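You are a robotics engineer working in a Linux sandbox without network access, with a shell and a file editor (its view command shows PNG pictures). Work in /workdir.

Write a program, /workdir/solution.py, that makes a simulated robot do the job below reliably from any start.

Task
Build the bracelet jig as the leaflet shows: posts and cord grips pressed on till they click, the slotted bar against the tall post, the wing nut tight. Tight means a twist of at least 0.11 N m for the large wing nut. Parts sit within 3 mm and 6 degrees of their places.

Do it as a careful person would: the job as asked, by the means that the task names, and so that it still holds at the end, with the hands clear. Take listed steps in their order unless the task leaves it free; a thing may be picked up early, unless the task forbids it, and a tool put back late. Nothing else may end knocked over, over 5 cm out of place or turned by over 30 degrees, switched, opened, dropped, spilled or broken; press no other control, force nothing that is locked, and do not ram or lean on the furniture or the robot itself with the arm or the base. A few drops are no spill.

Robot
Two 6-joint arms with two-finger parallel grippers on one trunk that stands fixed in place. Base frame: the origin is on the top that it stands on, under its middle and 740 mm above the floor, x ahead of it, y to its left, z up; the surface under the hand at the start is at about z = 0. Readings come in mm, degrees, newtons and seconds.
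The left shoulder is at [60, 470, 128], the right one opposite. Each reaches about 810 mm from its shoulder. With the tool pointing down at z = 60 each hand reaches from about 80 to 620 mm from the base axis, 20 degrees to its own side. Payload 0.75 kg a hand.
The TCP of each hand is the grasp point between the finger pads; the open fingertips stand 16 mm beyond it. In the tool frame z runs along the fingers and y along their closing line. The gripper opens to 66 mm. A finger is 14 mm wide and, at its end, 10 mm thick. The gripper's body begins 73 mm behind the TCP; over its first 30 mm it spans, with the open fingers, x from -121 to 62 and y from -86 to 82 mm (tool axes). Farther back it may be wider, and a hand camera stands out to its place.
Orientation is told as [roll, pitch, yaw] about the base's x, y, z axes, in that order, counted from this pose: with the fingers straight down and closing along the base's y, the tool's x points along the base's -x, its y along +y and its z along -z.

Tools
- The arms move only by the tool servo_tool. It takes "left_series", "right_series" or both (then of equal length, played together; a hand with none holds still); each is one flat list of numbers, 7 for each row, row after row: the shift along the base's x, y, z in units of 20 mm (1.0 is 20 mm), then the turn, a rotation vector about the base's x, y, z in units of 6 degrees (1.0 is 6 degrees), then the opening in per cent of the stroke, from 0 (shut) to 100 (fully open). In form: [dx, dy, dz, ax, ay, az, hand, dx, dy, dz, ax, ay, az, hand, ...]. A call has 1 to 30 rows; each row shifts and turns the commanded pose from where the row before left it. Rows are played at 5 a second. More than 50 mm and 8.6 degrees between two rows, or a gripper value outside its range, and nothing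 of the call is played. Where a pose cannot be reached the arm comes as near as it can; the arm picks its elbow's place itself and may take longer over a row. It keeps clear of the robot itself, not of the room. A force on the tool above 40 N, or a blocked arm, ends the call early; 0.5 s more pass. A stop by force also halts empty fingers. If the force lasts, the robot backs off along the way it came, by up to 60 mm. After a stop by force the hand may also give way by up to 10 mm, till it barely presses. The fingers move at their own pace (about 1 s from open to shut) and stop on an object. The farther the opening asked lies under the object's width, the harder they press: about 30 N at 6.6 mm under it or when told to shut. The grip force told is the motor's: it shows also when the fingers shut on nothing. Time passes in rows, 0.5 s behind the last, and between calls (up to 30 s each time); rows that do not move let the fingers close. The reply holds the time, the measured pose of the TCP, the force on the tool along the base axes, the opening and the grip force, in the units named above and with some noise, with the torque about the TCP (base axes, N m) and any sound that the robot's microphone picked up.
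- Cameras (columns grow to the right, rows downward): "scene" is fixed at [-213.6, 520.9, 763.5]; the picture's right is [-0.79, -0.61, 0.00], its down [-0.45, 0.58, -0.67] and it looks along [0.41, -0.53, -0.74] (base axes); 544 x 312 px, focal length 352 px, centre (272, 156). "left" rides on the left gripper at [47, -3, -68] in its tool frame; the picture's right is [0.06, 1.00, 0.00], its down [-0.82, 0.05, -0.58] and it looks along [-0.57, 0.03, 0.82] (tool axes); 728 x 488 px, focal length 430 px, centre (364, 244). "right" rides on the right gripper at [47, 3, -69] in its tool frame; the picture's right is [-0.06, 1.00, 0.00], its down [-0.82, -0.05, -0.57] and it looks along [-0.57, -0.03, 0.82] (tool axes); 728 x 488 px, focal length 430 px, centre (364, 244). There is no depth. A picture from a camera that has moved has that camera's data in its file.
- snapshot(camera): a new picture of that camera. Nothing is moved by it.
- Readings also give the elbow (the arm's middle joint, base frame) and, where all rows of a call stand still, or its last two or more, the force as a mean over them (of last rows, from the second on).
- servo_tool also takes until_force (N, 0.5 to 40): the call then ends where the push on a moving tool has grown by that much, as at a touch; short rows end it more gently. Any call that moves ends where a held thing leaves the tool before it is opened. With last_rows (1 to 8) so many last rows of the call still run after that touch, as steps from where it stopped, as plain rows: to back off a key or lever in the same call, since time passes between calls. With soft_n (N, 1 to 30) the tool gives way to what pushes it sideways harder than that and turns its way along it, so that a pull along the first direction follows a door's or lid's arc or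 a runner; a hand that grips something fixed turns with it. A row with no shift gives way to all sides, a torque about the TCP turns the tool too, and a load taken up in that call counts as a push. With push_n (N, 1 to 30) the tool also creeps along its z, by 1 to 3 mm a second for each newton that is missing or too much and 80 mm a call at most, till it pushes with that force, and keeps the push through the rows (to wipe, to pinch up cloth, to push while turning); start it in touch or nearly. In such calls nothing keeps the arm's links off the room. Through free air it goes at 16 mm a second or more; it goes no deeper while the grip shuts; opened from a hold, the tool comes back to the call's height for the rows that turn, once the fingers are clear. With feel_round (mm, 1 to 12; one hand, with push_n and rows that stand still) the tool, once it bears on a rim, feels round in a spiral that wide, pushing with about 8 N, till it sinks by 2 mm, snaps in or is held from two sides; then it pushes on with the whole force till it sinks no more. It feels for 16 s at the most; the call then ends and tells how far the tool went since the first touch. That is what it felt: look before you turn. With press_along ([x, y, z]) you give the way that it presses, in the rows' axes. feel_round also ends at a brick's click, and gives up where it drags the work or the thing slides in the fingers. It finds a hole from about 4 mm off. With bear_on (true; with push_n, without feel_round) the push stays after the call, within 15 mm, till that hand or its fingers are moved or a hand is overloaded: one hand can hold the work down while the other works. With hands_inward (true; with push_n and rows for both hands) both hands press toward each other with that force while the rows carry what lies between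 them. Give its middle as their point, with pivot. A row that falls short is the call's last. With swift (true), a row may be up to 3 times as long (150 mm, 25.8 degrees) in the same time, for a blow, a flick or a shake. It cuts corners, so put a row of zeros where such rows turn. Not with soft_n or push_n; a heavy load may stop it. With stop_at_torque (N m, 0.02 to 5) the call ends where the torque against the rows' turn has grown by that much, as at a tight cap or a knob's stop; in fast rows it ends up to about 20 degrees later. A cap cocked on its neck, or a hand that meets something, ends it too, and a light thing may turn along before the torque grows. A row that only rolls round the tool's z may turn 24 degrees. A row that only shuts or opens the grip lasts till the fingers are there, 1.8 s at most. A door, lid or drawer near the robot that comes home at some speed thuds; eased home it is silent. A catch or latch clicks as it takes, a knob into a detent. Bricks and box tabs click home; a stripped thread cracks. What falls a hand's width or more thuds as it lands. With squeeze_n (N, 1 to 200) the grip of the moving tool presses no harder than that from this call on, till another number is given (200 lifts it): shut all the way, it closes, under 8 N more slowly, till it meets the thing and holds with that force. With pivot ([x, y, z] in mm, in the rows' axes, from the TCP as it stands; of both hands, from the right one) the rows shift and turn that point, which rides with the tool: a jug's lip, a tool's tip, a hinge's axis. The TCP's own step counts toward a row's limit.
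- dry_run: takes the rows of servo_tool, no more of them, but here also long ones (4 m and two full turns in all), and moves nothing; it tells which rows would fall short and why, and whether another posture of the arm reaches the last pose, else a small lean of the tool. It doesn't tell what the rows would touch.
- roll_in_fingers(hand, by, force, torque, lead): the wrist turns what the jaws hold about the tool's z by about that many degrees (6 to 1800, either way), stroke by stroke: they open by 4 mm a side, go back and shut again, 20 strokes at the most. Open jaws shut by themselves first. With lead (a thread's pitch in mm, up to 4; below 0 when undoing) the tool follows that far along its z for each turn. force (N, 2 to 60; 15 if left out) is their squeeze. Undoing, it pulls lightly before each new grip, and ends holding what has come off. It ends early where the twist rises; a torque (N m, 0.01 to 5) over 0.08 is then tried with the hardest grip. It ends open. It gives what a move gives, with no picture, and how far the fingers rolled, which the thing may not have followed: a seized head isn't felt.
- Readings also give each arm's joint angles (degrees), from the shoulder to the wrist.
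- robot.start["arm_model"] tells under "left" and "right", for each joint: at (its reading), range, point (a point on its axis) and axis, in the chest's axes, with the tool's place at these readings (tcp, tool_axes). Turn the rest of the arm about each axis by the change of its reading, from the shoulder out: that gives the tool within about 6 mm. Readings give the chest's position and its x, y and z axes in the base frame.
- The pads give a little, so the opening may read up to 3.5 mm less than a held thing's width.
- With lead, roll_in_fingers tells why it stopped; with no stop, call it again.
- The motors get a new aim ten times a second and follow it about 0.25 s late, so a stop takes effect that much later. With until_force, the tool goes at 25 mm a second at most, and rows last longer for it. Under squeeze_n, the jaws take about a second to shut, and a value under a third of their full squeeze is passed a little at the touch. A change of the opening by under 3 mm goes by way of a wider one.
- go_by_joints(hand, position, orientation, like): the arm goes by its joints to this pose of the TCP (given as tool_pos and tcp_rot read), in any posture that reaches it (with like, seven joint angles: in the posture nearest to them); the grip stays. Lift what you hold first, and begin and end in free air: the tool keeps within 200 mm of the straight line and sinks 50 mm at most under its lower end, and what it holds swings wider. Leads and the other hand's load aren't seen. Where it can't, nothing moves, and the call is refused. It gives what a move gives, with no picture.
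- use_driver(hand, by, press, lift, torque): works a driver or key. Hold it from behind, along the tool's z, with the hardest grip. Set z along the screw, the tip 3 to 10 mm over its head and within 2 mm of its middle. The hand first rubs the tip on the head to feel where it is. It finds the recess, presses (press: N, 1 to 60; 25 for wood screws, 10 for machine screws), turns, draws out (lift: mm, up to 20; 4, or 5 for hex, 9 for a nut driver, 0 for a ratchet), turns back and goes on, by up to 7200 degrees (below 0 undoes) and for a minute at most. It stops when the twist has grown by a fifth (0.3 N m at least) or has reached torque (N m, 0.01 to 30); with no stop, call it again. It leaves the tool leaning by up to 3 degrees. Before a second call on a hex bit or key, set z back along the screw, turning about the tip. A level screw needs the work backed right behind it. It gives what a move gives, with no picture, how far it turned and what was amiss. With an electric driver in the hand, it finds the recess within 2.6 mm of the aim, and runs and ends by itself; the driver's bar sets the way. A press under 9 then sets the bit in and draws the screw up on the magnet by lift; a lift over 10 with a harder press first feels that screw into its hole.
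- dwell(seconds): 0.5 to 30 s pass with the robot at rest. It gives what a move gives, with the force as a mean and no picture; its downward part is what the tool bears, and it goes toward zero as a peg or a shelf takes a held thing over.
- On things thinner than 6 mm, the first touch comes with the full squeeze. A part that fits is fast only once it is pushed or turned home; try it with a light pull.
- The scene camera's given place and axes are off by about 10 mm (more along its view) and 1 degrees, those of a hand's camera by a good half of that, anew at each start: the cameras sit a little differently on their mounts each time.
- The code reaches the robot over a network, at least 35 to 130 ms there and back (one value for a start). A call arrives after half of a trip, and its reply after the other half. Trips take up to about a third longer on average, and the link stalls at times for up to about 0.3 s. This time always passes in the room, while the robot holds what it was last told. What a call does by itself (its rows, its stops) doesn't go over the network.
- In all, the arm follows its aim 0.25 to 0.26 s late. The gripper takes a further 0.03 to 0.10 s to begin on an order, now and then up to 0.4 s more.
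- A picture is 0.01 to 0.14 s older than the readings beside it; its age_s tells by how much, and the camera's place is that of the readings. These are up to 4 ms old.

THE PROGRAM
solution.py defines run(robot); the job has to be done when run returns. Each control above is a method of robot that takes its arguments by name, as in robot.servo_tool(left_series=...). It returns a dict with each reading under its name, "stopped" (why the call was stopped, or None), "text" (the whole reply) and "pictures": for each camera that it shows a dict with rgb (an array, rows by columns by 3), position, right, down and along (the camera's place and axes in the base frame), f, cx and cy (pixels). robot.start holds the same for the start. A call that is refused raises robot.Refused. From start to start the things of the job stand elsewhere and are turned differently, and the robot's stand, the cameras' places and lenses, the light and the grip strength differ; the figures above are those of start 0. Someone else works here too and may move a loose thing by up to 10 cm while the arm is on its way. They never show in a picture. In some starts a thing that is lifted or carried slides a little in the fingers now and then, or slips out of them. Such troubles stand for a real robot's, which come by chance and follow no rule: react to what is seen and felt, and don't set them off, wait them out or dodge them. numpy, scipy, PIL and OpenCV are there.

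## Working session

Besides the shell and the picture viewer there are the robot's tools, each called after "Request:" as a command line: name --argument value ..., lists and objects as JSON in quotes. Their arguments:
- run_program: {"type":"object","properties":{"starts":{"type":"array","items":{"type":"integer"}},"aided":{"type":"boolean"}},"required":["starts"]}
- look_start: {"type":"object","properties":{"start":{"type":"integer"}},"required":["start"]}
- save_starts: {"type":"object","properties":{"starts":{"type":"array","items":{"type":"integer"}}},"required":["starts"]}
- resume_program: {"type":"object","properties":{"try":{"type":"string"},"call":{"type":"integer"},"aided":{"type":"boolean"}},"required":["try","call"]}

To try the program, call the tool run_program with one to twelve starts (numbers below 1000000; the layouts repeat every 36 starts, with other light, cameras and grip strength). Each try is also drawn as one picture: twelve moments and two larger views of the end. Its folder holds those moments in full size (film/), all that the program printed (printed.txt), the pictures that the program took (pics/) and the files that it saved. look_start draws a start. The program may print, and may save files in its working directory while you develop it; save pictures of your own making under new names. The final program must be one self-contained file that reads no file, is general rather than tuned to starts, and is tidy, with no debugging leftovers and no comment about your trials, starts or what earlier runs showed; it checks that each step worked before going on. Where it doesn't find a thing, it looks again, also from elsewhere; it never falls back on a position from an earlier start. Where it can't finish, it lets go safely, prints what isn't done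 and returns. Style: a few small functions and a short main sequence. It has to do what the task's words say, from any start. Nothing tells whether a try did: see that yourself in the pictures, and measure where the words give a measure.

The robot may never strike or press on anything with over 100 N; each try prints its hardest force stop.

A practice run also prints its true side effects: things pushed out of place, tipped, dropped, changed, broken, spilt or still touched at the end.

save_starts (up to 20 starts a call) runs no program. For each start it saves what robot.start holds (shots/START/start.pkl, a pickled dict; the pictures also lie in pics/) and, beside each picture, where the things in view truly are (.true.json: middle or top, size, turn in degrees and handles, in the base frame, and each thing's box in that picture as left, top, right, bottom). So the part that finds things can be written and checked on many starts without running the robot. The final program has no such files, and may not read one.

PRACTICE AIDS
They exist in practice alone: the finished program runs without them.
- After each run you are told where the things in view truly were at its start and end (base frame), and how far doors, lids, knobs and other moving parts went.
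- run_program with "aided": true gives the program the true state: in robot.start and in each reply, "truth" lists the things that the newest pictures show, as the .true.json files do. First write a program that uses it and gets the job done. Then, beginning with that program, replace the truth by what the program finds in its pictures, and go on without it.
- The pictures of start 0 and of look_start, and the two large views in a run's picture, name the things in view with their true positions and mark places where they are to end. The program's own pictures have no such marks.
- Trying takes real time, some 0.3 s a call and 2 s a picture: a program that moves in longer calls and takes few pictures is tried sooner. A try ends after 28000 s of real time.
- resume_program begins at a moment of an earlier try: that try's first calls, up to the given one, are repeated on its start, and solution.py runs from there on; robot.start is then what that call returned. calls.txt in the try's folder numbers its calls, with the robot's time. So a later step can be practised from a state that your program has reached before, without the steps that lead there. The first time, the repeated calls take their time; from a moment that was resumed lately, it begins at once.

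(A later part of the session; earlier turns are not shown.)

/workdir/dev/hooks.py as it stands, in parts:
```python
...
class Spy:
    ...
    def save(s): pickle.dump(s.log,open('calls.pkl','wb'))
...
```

View /workdir/dev/m.png

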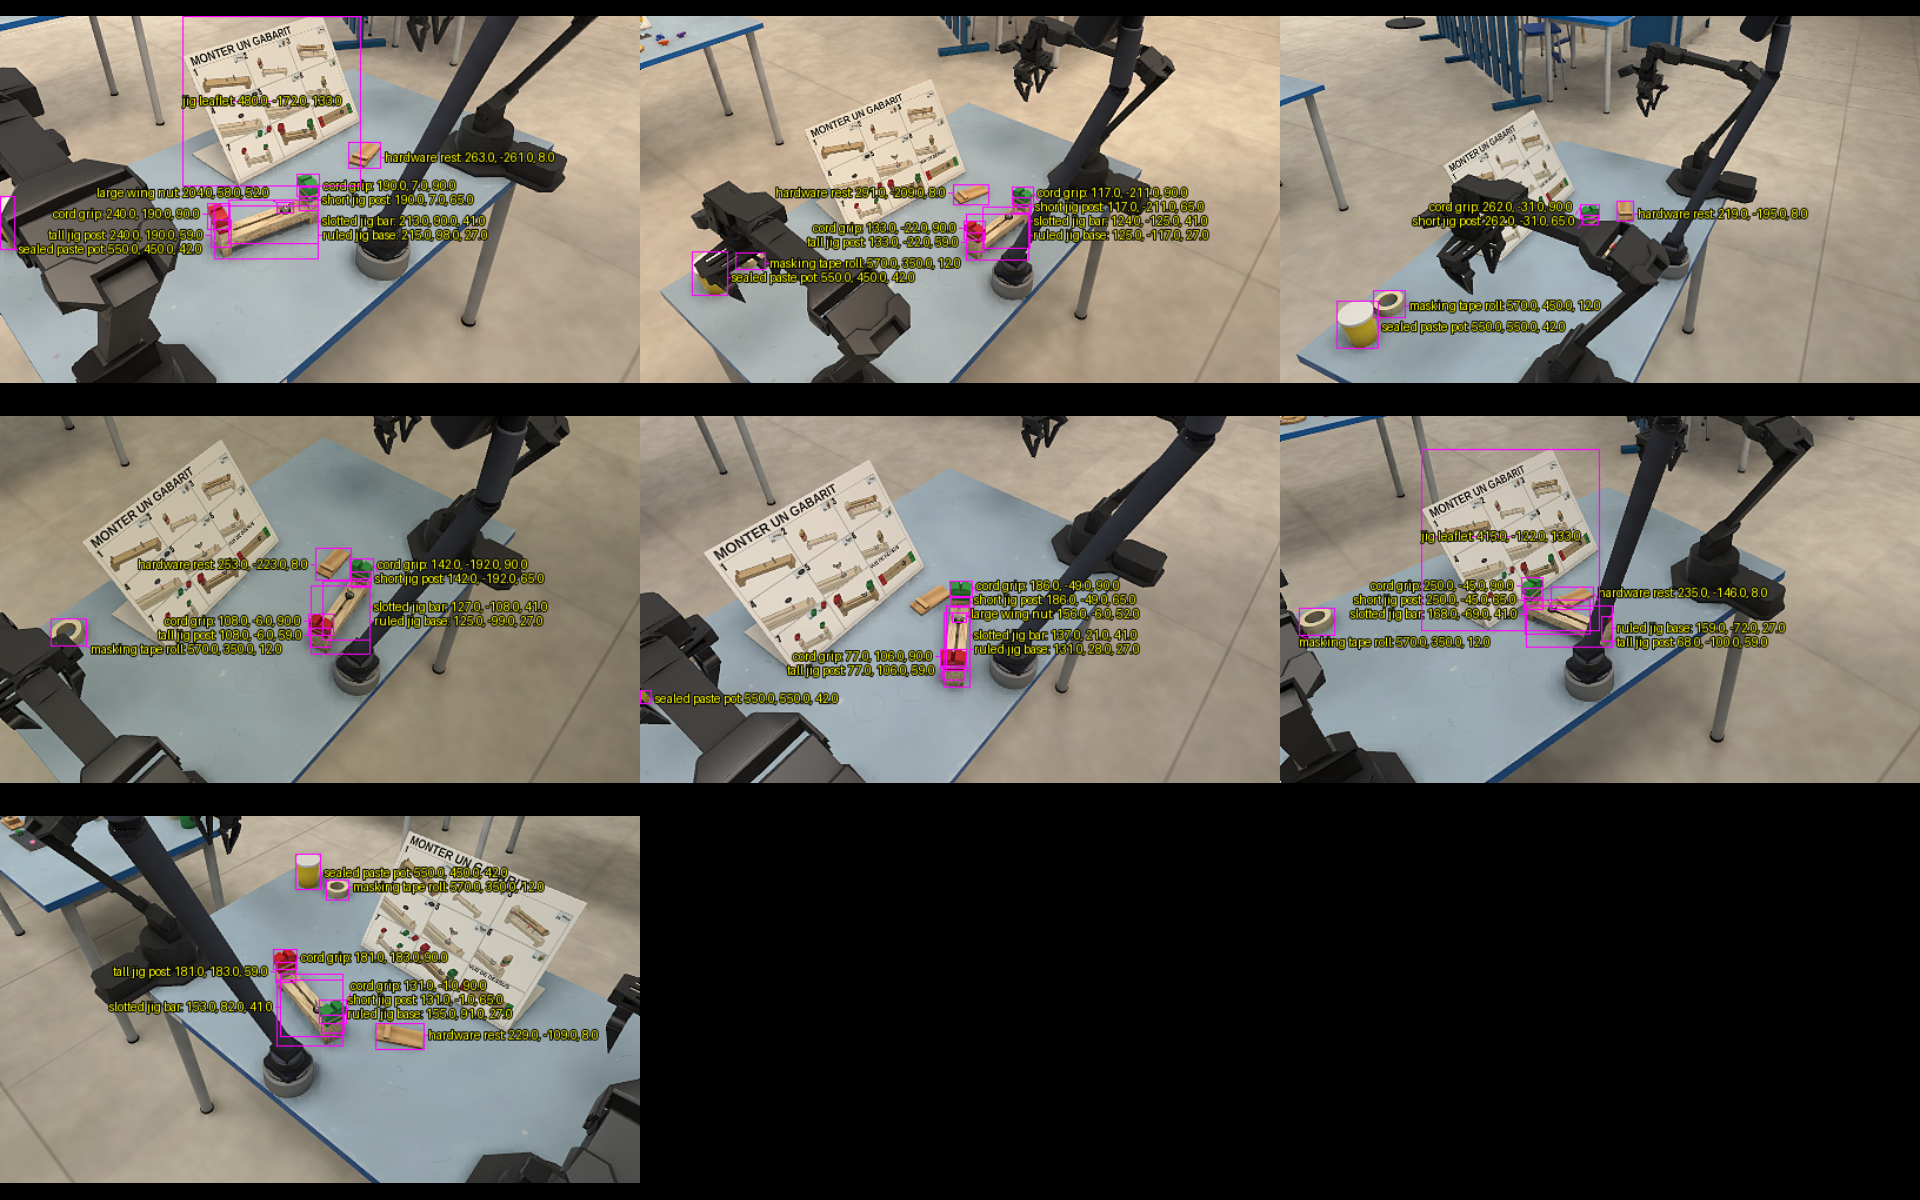

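Request:
run_program --starts '[439,445,451,456,462,467,472]'

```text
start 439: the program ran to its end; ended at 1229 s after 509 calls; force stops 0; side effects: none; picture: runs/089_start439/film.png
truly, at the start (base frame, mm): ruled jig base middle [210.0, -50.0, 27.0], turned 90.0 degrees; slotted jig bar middle [121.0, -54.0, 12.0], turned -110.0 degrees; nylon washer middle [86.0, 119.0, 18.0], turned 62.0 degrees; tall jig post middle [288.0, -22.0, 29.0], turned -110.0 degrees; large wing nut middle [67.0, 269.0, 8.0], turned -178.0 degrees; short jig post middle [194.0, -245.0, 23.0], turned -63.0 degrees; cord grip middle [101.0, -311.0, 12.0], turned 13.0 degrees; cord grip middle [187.0, 157.0, 12.0], turned -54.0 degrees; hardware rest middle [99.0, 142.0, 8.0], turned 62.0 degrees
truly, at the end (base frame, mm): ruled jig base middle [201.0, -48.0, 27.0], turned 84.0 degrees; slotted jig bar middle [201.0, -40.0, 41.0], turned 84.0 degrees; nylon washer middle [205.0, -7.0, 42.0], turned 51.0 degrees; tall jig post middle [190.0, -143.0, 59.0], turned -96.0 degrees; large wing nut middle [205.0, -7.0, 52.0], turned -131.0 degrees; short jig post middle [210.0, 46.0, 65.0], turned -96.0 degrees; cord grip middle [190.0, -143.0, 90.0], turned -96.0 degrees; cord grip middle [210.0, 46.0, 90.0], turned -96.0 degrees; hardware rest middle [99.0, 142.0, 8.0], turned 62.0 degrees
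The wing nut gave 2 degrees to a twist read as 0.28 N m.
The jig is built.

start 445: the program ran to its end; ended at 1235 s after 538 calls; force stops 0; side effects: none; picture: runs/089_start445/film.png
truly, at the start (base frame, mm): ruled jig base middle [90.0, -50.0, 27.0], turned -90.0 degrees; slotted jig bar middle [227.0, 57.0, 12.0], turned 94.0 degrees; nylon washer middle [198.0, -97.0, 18.0], turned -111.0 degrees; tall jig post middle [106.0, -241.0, 29.0], turned 66.0 degrees; large wing nut middle [275.0, -88.0, 8.0], turned -124.0 degrees; short jig post middle [18.0, 142.0, 23.0], turned -62.0 degrees; cord grip middle [286.0, 266.0, 12.0], turned -22.0 degrees; jig leaflet middle [515.0, -8.0, 133.0], turned -93.0 degrees; hardware rest middle [188.0, -122.0, 8.0], turned -111.0 degrees; masking tape roll middle [570.0, 350.0, 12.0], turned -90.0 degrees; sealed paste pot middle [550.0, 450.0, 42.0], turned -90.0 degrees
truly, at the end (base frame, mm): ruled jig base middle [109.0, 153.0, 27.0], turned 74.0 degrees; slotted jig bar middle [111.0, 162.0, 41.0], turned 74.0 degrees; nylon washer middle [120.0, 193.0, 42.0], turned 67.0 degrees; tall jig post middle [83.0, 61.0, 59.0], turned 75.0 degrees; large wing nut middle [120.0, 193.0, 52.0], turned -137.0 degrees; short jig post middle [134.0, 244.0, 65.0], turned -106.0 degrees; cord grip middle [83.0, 61.0, 90.0], turned 75.0 degrees; cord grip middle [134.0, 244.0, 90.0], turned 74.0 degrees; sealed paste pot middle [550.0, 450.0, 42.0], turned -90.0 degrees; masking tape roll middle [570.0, 350.0, 12.0], turned -90.0 degrees; hardware rest middle [188.0, -122.0, 8.0], turned -111.0 degrees
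The wing nut gave 5 degrees to a twist read as 0.27 N m.
The jig is built.

start 451: the program ran to its end; ended at 1189 s after 500 calls; force stops 0; side effects: none; picture: runs/089_start451/film.png
truly, at the start (base frame, mm): ruled jig base middle [116.0, -48.0, 27.0], turned 104.0 degrees; slotted jig bar middle [273.0, -30.0, 12.0], turned 24.0 degrees; nylon washer middle [275.0, -215.0, 18.0], turned -94.0 degrees; tall jig post middle [76.0, -266.0, 29.0], turned 155.0 degrees; large wing nut middle [166.0, -206.0, 8.0], turned 9.0 degrees; short jig post middle [8.0, 168.0, 23.0], turned 169.0 degrees; cord grip middle [122.0, 332.0, 12.0], turned 104.0 degrees; cord grip middle [177.0, -264.0, 12.0], turned 74.0 degrees; jig leaflet middle [505.0, -78.0, 133.0], turned -95.0 degrees; hardware rest middle [273.0, -242.0, 8.0], turned -94.0 degrees
truly, at the end (base frame, mm): ruled jig base middle [157.0, -1.0, 27.0], turned 40.0 degrees; slotted jig bar middle [164.0, 5.0, 41.0], turned 40.0 degrees; nylon washer middle [189.0, 26.0, 42.0], turned -166.0 degrees; tall jig post middle [84.0, -62.0, 59.0], turned 40.0 degrees; large wing nut middle [189.0, 26.0, 52.0], turned -121.0 degrees; short jig post middle [230.0, 60.0, 65.0], turned -140.0 degrees; cord grip middle [84.0, -62.0, 90.0], turned -140.0 degrees; cord grip middle [230.0, 60.0, 90.0], turned 39.0 degrees; hardware rest middle [273.0, -242.0, 8.0], turned -94.0 degrees; sealed paste pot middle [550.0, 450.0, 42.0], turned -90.0 degrees; masking tape roll middle [570.0, 350.0, 12.0], turned -90.0 degrees
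The wing nut gave 5 degrees to a twist read as 0.29 N m.
The jig is built.

start 456: the program ran to its end; ended at 1293 s after 538 calls; force stops 0; side effects: none; picture: runs/089_start456/film.png
truly, at the start (base frame, mm): ruled jig base middle [129.0, -51.0, 27.0], turned -93.0 degrees; slotted jig bar middle [265.0, 124.0, 12.0], turned 77.0 degrees; nylon washer middle [227.0, -64.0, 18.0], turned -56.0 degrees; tall jig post middle [115.0, -205.0, 29.0], turned -128.0 degrees; large wing nut middle [260.0, -227.0, 8.0], turned 175.0 degrees; short jig post middle [189.0, 136.0, 23.0], turned -36.0 degrees; cord grip middle [136.0, 279.0, 12.0], turned -11.0 degrees; cord grip middle [295.0, -313.0, 12.0], turned 77.0 degrees; jig leaflet middle [502.0, -92.0, 133.0], turned -91.0 degrees; hardware rest middle [242.0, -87.0, 8.0], turned -56.0 degrees; masking tape roll middle [570.0, 400.0, 12.0], turned -90.0 degrees
truly, at the end (base frame, mm): ruled jig base middle [194.0, 32.0, 27.0], turned -18.0 degrees; slotted jig bar middle [203.0, 29.0, 41.0], turned -18.0 degrees; nylon washer middle [234.0, 19.0, 42.0], turned 129.0 degrees; tall jig post middle [104.0, 61.0, 59.0], turned 162.0 degrees; large wing nut middle [234.0, 19.0, 52.0], turned -111.0 degrees; short jig post middle [284.0, 3.0, 65.0], turned 162.0 degrees; cord grip middle [104.0, 61.0, 90.0], turned -18.0 degrees; cord grip middle [284.0, 3.0, 90.0], turned -17.0 degrees; sealed paste pot middle [550.0, 500.0, 42.0], turned -90.0 degrees; masking tape roll middle [570.0, 400.0, 12.0], turned -90.0 degrees; hardware rest middle [242.0, -87.0, 8.0], turned -56.0 degrees
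the bar cannot be taken as planned
The wing nut gave 4 degrees to a twist read as 0.29 N m.
The jig is built.

start 462: the program ran to its end; ended at 1118 s after 486 calls; force stops 0; side effects: none; picture: runs/089_start462/film.png
truly, at the start (base frame, mm): ruled jig base middle [90.0, -50.0, 27.0], turned -90.0 degrees; slotted jig bar middle [230.0, -41.0, 12.0], turned 87.0 degrees; nylon washer middle [187.0, -262.0, 18.0], turned -58.0 degrees; tall jig post middle [123.0, -195.0, 29.0], turned -18.0 degrees; large wing nut middle [309.0, -203.0, 8.0], turned 156.0 degrees; short jig post middle [113.0, 88.0, 23.0], turned 89.0 degrees; cord grip middle [143.0, 275.0, 12.0], turned -133.0 degrees; cord grip middle [2.0, -332.0, 12.0], turned -139.0 degrees; jig leaflet middle [475.0, 39.0, 133.0], turned -88.0 degrees; hardware rest middle [201.0, -285.0, 8.0], turned -58.0 degrees
truly, at the end (base frame, mm): ruled jig base middle [315.0, -34.0, 27.0], turned -96.0 degrees; slotted jig bar middle [314.0, -43.0, 41.0], turned -96.0 degrees; nylon washer middle [310.0, -76.0, 42.0], turned 133.0 degrees; tall jig post middle [325.0, 60.0, 59.0], turned 84.0 degrees; large wing nut middle [311.0, -76.0, 52.0], turned -138.0 degrees; cord grip middle [325.0, 60.0, 90.0], turned 84.0 degrees; hardware rest middle [201.0, -285.0, 8.0], turned -58.0 degrees; sealed paste pot middle [550.0, 450.0, 42.0], turned -90.0 degrees
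The wing nut gave 5 degrees to a twist read as 0.30 N m.
The jig is built.

start 467: the program ran to its end; ended at 1537 s after 699 calls; force stops 0; side effects: none; picture: runs/089_start467/film.png
truly, at the start (base frame, mm): ruled jig base middle [98.0, 74.0, 27.0], turned -87.0 degrees; slotted jig bar middle [217.0, 237.0, 12.0], turned -101.0 degrees; nylon washer middle [175.0, -60.0, 18.0], turned -82.0 degrees; tall jig post middle [70.0, -104.0, 29.0], turned -82.0 degrees; large wing nut middle [259.0, -188.0, 8.0], turned -60.0 degrees; short jig post middle [5.0, 164.0, 23.0], turned -125.0 degrees; cord grip middle [16.0, 259.0, 12.0], turned -170.0 degrees; cord grip middle [34.0, -269.0, 12.0], turned -69.0 degrees; jig leaflet middle [455.0, 11.0, 133.0], turned -91.0 degrees; hardware rest middle [179.0, -87.0, 8.0], turned -82.0 degrees; masking tape roll middle [570.0, 450.0, 12.0], turned -90.0 degrees
truly, at the end (base frame, mm): ruled jig base middle [212.0, 34.0, 27.0], turned -39.0 degrees; slotted jig bar middle [218.0, 28.0, 41.0], turned -40.0 degrees; nylon washer middle [244.0, 8.0, 42.0], turned -112.0 degrees; tall jig post middle [138.0, 95.0, 59.0], turned 141.0 degrees; large wing nut middle [244.0, 8.0, 52.0], turned -97.0 degrees; short jig post middle [284.0, -27.0, 65.0], turned 140.0 degrees; cord grip middle [138.0, 95.0, 90.0], turned 141.0 degrees; cord grip middle [284.0, -27.0, 90.0], turned -40.0 degrees; masking tape roll middle [570.0, 450.0, 12.0], turned -90.0 degrees
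The wing nut gave 6 degrees to a twist read as 0.29 N m.
The jig is built.

start 472: the program ran to its end; ended at 1238 s after 523 calls; force stops 0; side effects: none; picture: runs/089_start472/film.png
truly, at the start (base frame, mm): ruled jig base middle [171.0, -144.0, 27.0], turned 89.0 degrees; slotted jig bar middle [233.0, 119.0, 12.0], turned 99.0 degrees; nylon washer middle [255.0, -197.0, 18.0], turned -108.0 degrees; tall jig post middle [65.0, -156.0, 29.0], turned 138.0 degrees; large wing nut middle [309.0, -37.0, 8.0], turned 3.0 degrees; short jig post middle [87.0, 41.0, 23.0], turned -152.0 degrees; cord grip middle [145.0, 173.0, 12.0], turned 56.0 degrees; cord grip middle [97.0, -310.0, 12.0], turned 62.0 degrees; hardware rest middle [247.0, -223.0, 8.0], turned -108.0 degrees; jig leaflet middle [491.0, -45.0, 133.0], turned -93.0 degrees
truly, at the end (base frame, mm): ruled jig base middle [181.0, -103.0, 27.0], turned -30.0 degrees; slotted jig bar middle [189.0, -108.0, 41.0], turned -29.0 degrees; nylon washer middle [218.0, -124.0, 42.0], turned 154.0 degrees; tall jig post middle [98.0, -57.0, 59.0], turned -30.0 degrees; large wing nut middle [217.0, -124.0, 52.0], turned -85.0 degrees; short jig post middle [264.0, -150.0, 65.0], turned 150.0 degrees; cord grip middle [98.0, -57.0, 90.0], turned -29.0 degrees; cord grip middle [264.0, -150.0, 90.0], turned -30.0 degrees; hardware rest middle [246.0, -225.0, 8.0], turned -108.0 degrees; sealed paste pot middle [550.0, 500.0, 42.0], turned -90.0 degrees; masking tape roll middle [570.0, 400.0, 12.0], turned -90.0 degrees
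The wing nut gave 1 degrees to a twist read as 0.20 N m.
The jig is built.
```

```bash
cd /workdir/dev; for s in 088_start412 088_start418 088_start423 089_start462 089_start472; do echo $s $(ls ../runs/$s/pics/*.png | tail -4 | xargs -n1 basename); done; python3 - <<'EOF'
from PIL import Image, ImageDraw
import glob
W=Image.new('RGB',(3*600,4*402),'black')
for r,s in enumerate(['088_start412','088_start418','088_start423','089_start462']):
    fs=sorted(glob.glob(f'/workdir/runs/{s}/pics/*.png'))
    for c,f in enumerate([fs[-8],fs[-4],fs[-1]]):
        im=Image.open(f).convert('RGB').resize((600,402));ImageDraw.Draw(im).text((5,5),s+' '+f.split('/')[-1],fill='yellow');W.paste(im,(c*600,r*402))
W.save('m.png')
W=Image.new('RGB',(1920,3*400),'black')
for i,d in enumerate(sorted(glob.glob('/workdir/runs/089_*'))):
    im=Image.open(d+'/film.png');W.paste(im.crop((0,600,640,1000)),((i%3)*640,(i//3)*400))
W.save('m2.png')
EOF
```

```text
088_start412 579_right.png 581_right.png 585_right.png 592_right.png
088_start418 623_right.png 627_right.png 633_right.png 640_right.png
088_start423 701_right.png 704_right.png 709_right.png 717_right.png
089_start462 505_right.png 513_right.png 523_right.png 530_right.png
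089_start472 550_right.png 553_right.png 563_right.png 570_right.png
```

View /workdir/dev/m.png

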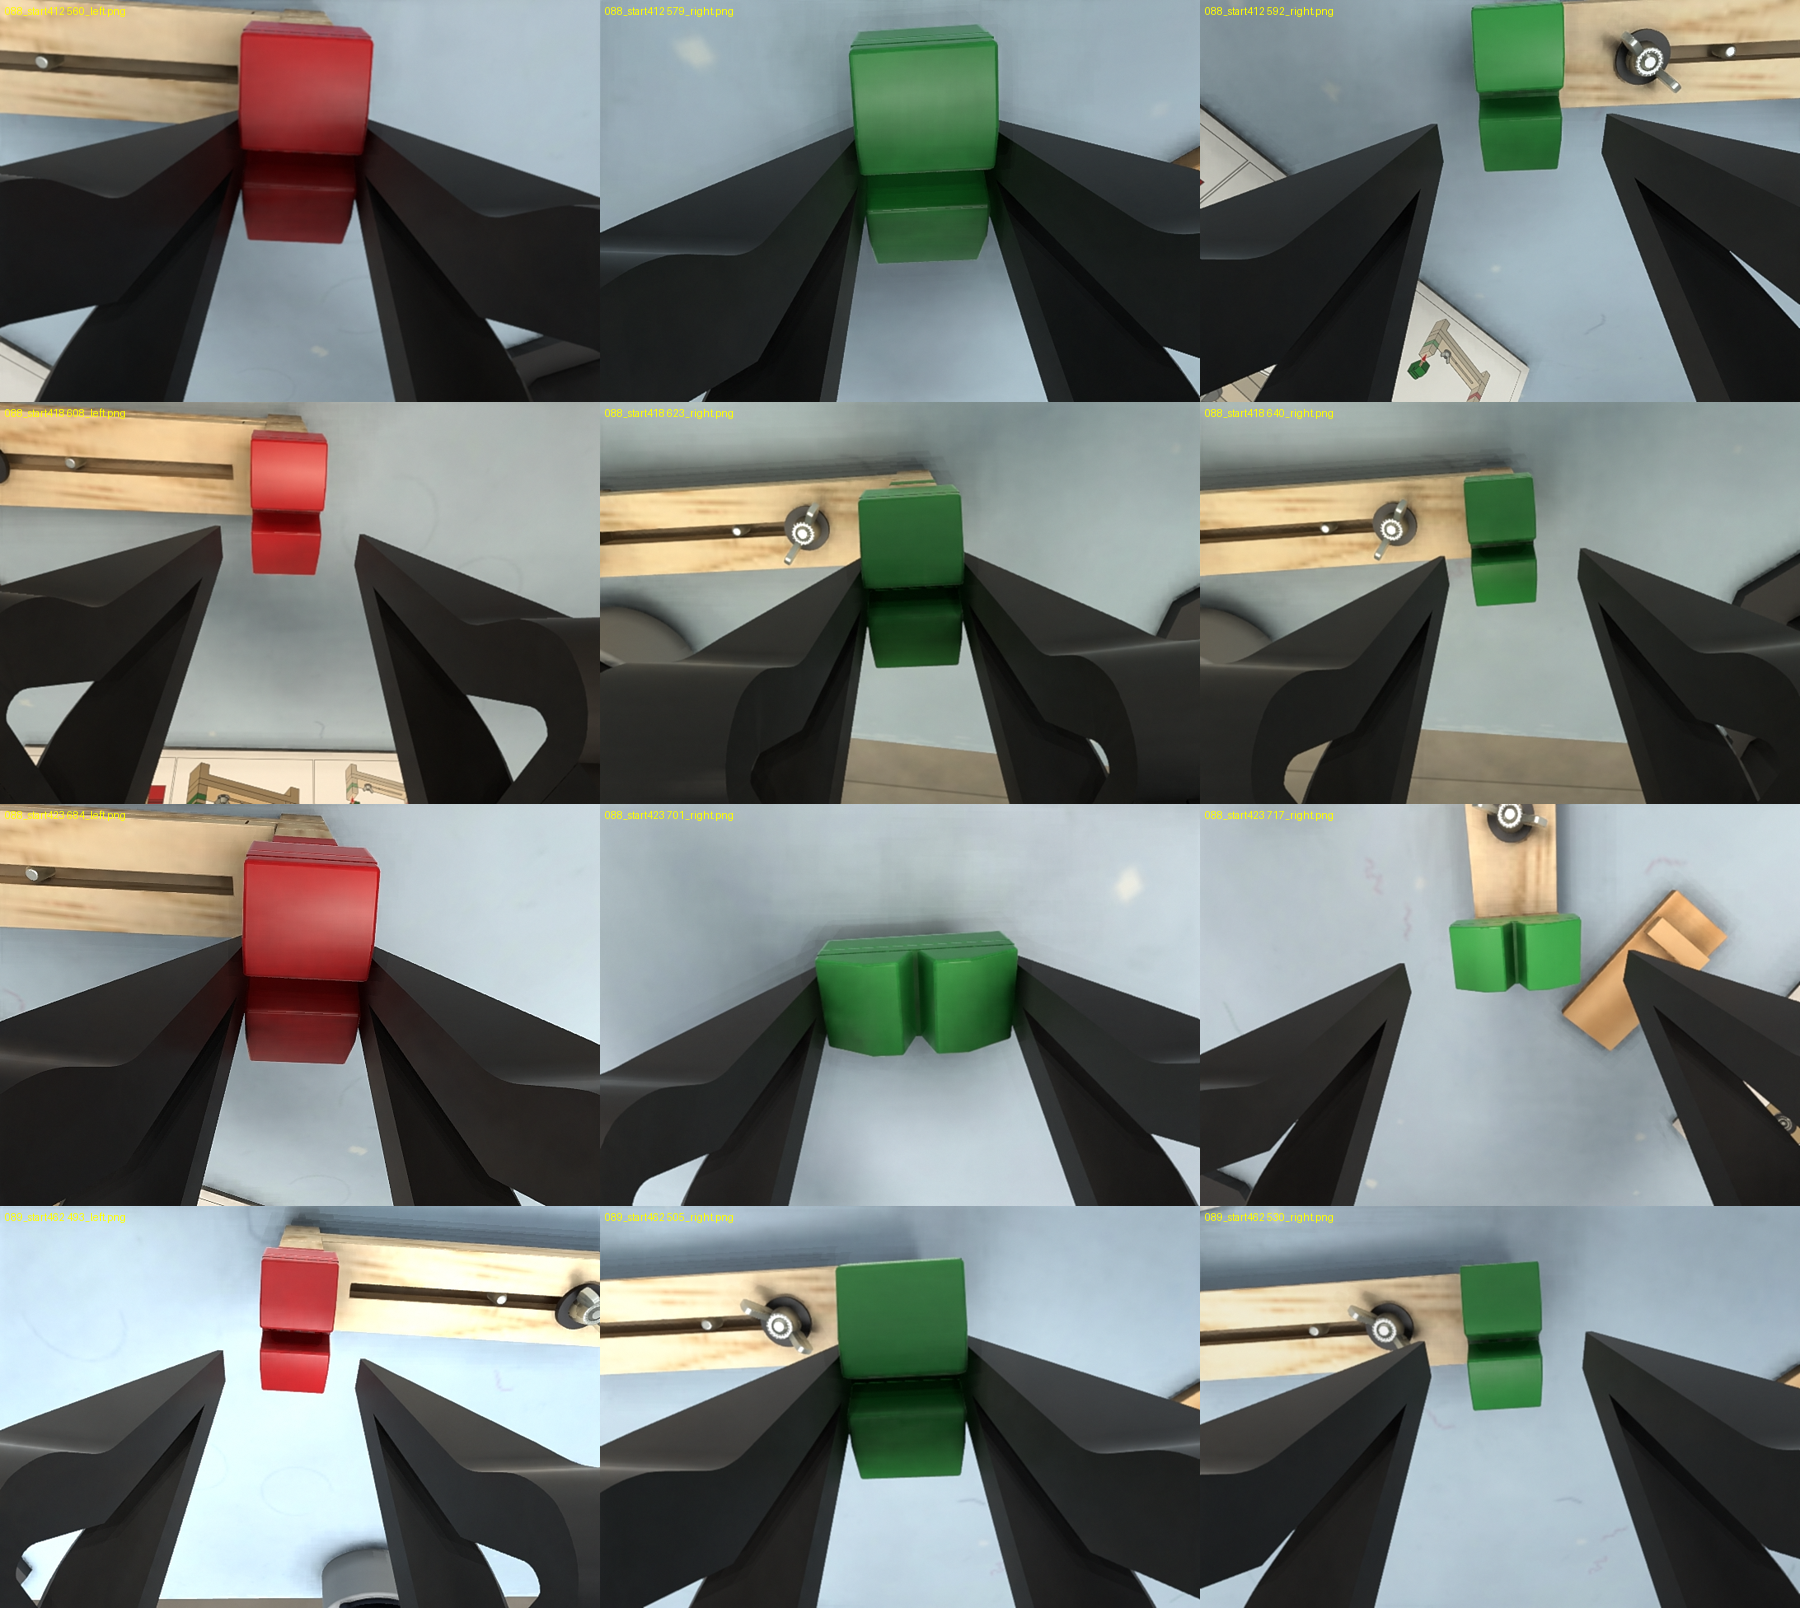

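View /workdir/dev/m2.png

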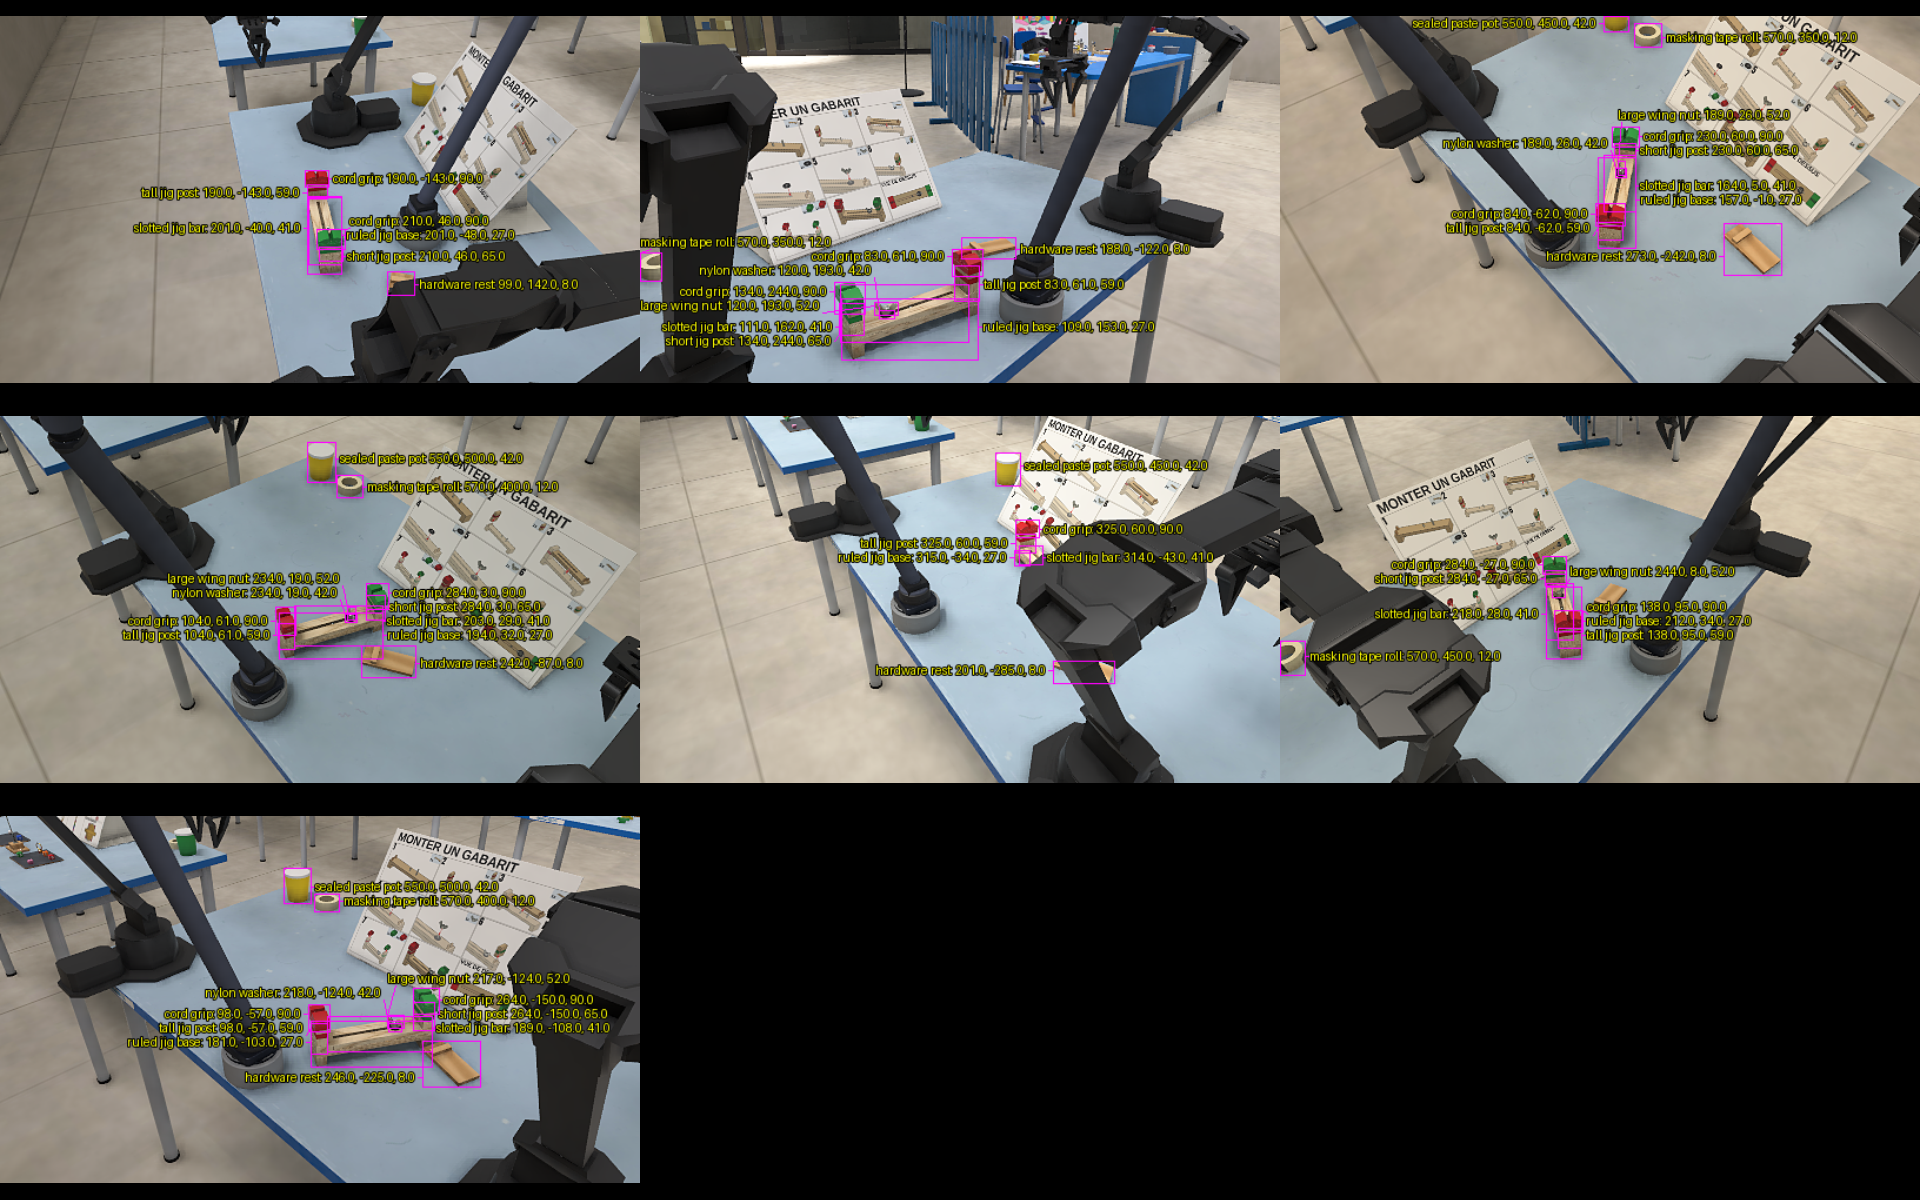

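```bash
cd /workdir/dev; cat > sheet.py <<'EOF'
from PIL import Image, ImageDraw
import glob,sys
def sheet(out,*jobs):
    ims=[]
    for s,a,b in jobs:
        fs=[f for f in sorted(glob.glob(f'/workdir/runs/{s}/pics/*.png')) if a<=int(f.split('/')[-1].split('_')[0])<=b and 'scene' not in f]
        for f in fs:
            im=Image.open(f).convert('RGB').resize((218,146));ImageDraw.Draw(im).text((3,3),s[-3:]+' '+f.split('/')[-1][:5],fill='yellow');ims.append(im)
        ims+=[None]*(-len(ims)%9)
    W=Image.new('RGB',(9*218,len(ims)//9*146))
    for i,im in enumerate(ims):
        if im: W.paste(im,(i%9*218,i//9*146))
    W.save(out);print(W.size)
sheet('m.png',('088_start401',30,150),('088_start429',10,90))
sheet('m2.png',('089_start456',50,190),('088_start434',520,720))
EOF
python3 sheet.py
```

```text
(1962, 1022)
(1962, 1168)
```

View /workdir/dev/m.png

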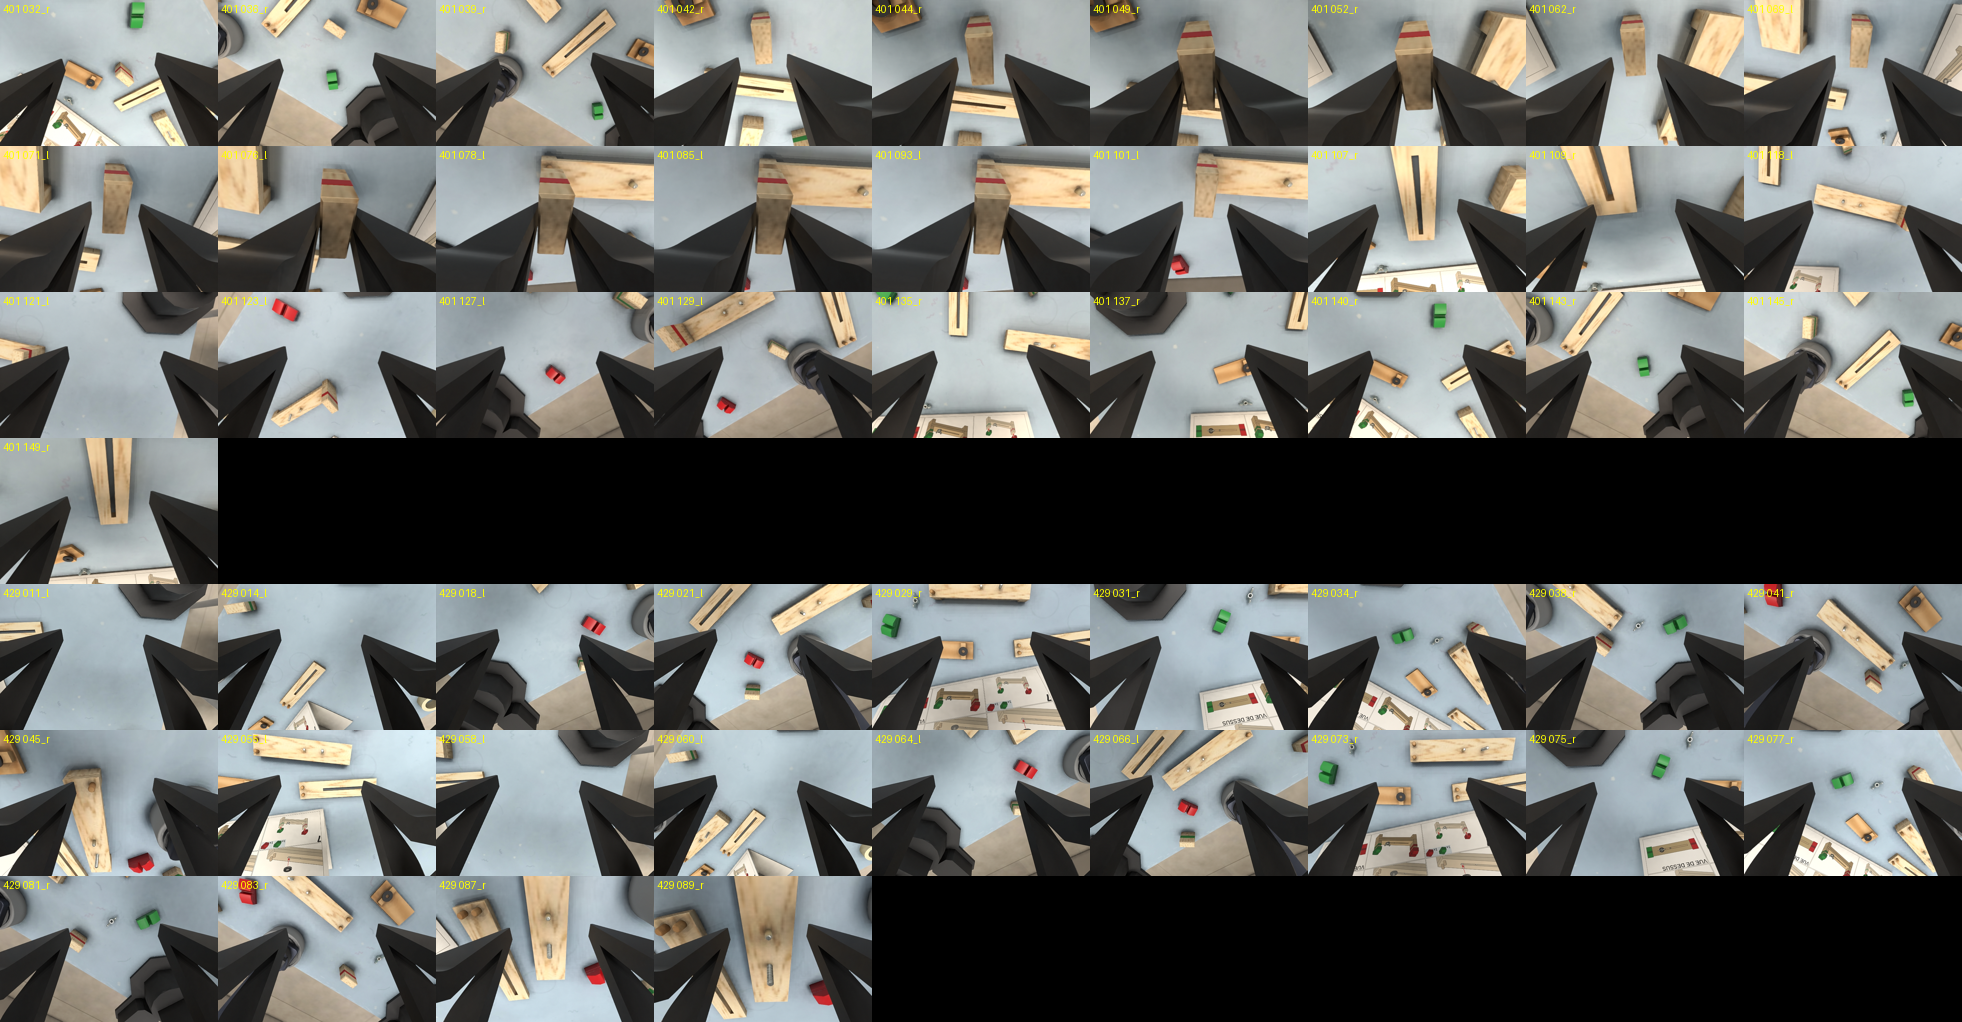

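View /workdir/dev/m2.png

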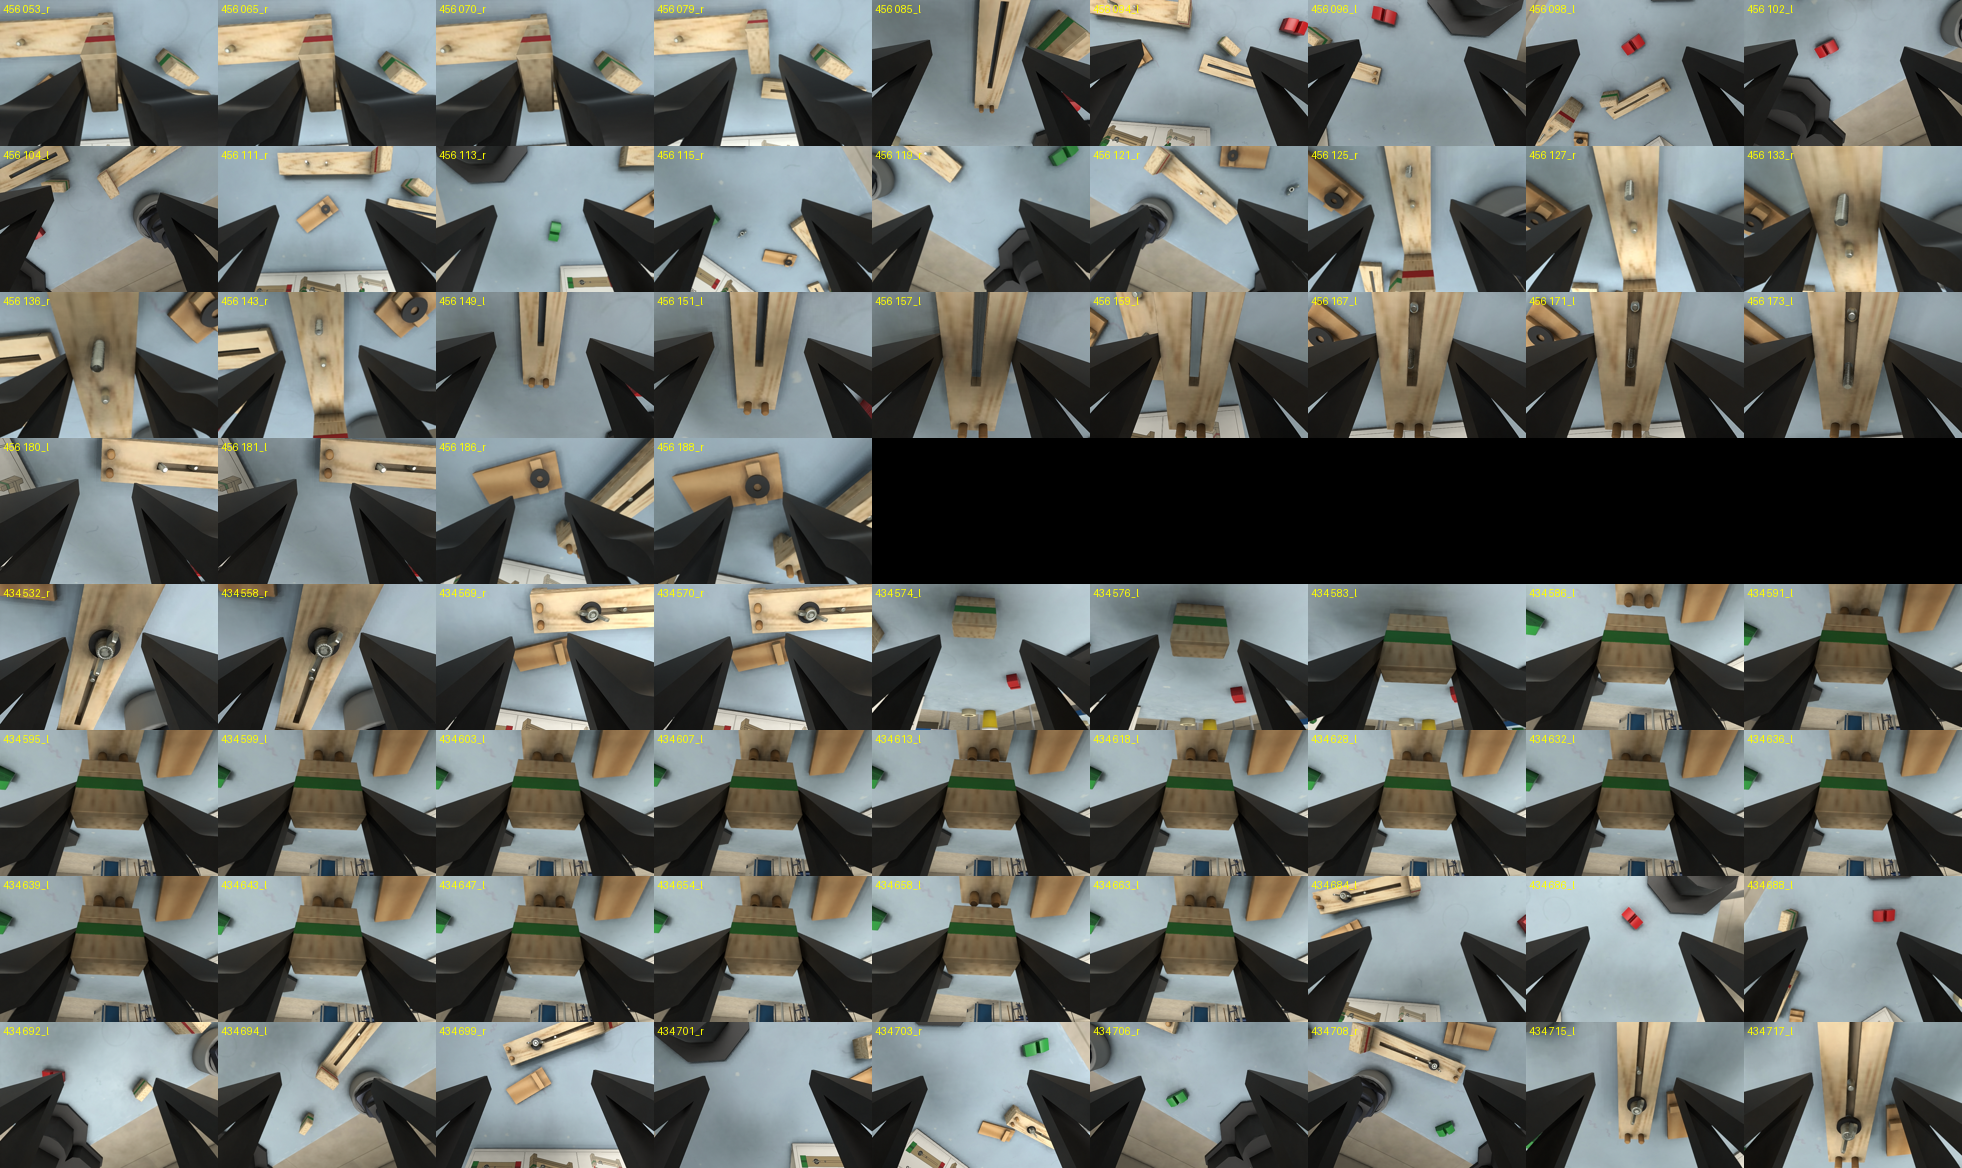

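```bash
cd /workdir; python3 - <<'EOF'
import numpy as np
# start: base, bar, tall, short, grip on tall, grip on short (x, y, yaw)
D={401:[(215,98,-105),(213,90,-105),(240,190,-105),(190,7,75),(240,190,-105),(190,7,75)],
407:[(125,-117,-95),(124,-125,-95),(133,-22,-95),(117,-211,85),(133,-22,85),(117,-211,-95)],
412:[(188,27,-38),(195,21,-38),(113,85,-38),(262,-31,-38),(113,85,142),(262,-31,142)],
418:[(125,-99,-80),(127,-108,-80),(108,-6,-80),(142,-192,-79),(108,-6,-80),(142,-192,-79)],
423:[(131,28,-55),(137,21,-55),(77,106,125),(186,-49,126),(77,106,125),(186,-49,125)],
429:[(159,-72,17),(168,-69,16),(68,-100,-163),(250,-45,-163),(68,-100,17),(250,-45,-163)],
434:[(155,91,-105),(153,82,-105),(181,183,-105),(131,-1,-105),(181,183,75),(131,-1,-105)],
439:[(201,-48,84),(201,-40,84),(190,-143,-96),(210,46,-96),(190,-143,-96),(210,46,-96)],
445:[(109,153,74),(111,162,74),(83,61,75),(134,244,-106),(83,61,75),(134,244,74)],
451:[(157,-1,40),(164,5,40),(84,-62,40),(230,60,-140),(84,-62,-140),(230,60,39)],
456:[(194,32,-18),(203,29,-18),(104,61,162),(284,3,162),(104,61,-18),(284,3,-17)],
462:[(315,-34,-96),(314,-43,-96),(325,60,84),None,(325,60,84),None],
467:[(212,34,-39),(218,28,-40),(138,95,141),(284,-27,140),(138,95,141),(284,-27,-40)],
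472:[(181,-103,-30),(189,-108,-29),(98,-57,-30),(264,-150,150),(98,-57,-29),(264,-150,-30)]}
for s,(b,*P) in D.items():
    u=np.array([np.cos(np.radians(b[2])),np.sin(np.radians(b[2]))])
    e=[(np.linalg.norm(np.subtract(p[:2],b[:2])-o*u),abs((p[2]-b[2]+90)%180-90)) for p,o in zip(P,(9,-95,95,-95,95)) if p]
    print(s,np.max(e,0).round(1),end='; ')
EOF
echo; cmp solution.py runs/089_start472/solution.py && cmp solution.py runs/088_start401/solution.py && echo same; grep -n -i "#" solution.py | cut -c1-110 | head -40; grep -n -i -E "trial|earlier|start [0-9]|truth|debug|pickle|imwrite|\.save|import os" solution.py | cut -c1-140
```

```text
401 [0.9 0. ]; 407 [1. 0.]; 412 [1. 0.]; 418 [0.8 1. ]; 423 [1. 1.]; 429 [0.8 1. ]; 434 [1.4 0. ]; 439 [1.3 0. ]; 445 [1.2 1. ]; 451 [0.2 1. ]; 456 [0.5 1. ]; 462 [0.5 0. ]; 467 [2.2 1. ]; 472 [1.7 1. ]; 
same
24:# Poses
111:# Models of the parts
254:# Seeing
497:# The arms
711:# Where things are
952:# Planning
1189:# Finding and moving parts
1395:# Fitting parts
1671:# The job
1099:    earlier = list(SEATS)[:list(SEATS).index(name)]
1100:    jig = SHAPES["base"].hulls + [q @ inv(SEATS[each]) for each in earlier for q in SHAPES[each].hulls]
1101:    alone = hold_costs(world, name, world.place(name)[None], spared=["base", *earlier])[0]
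```

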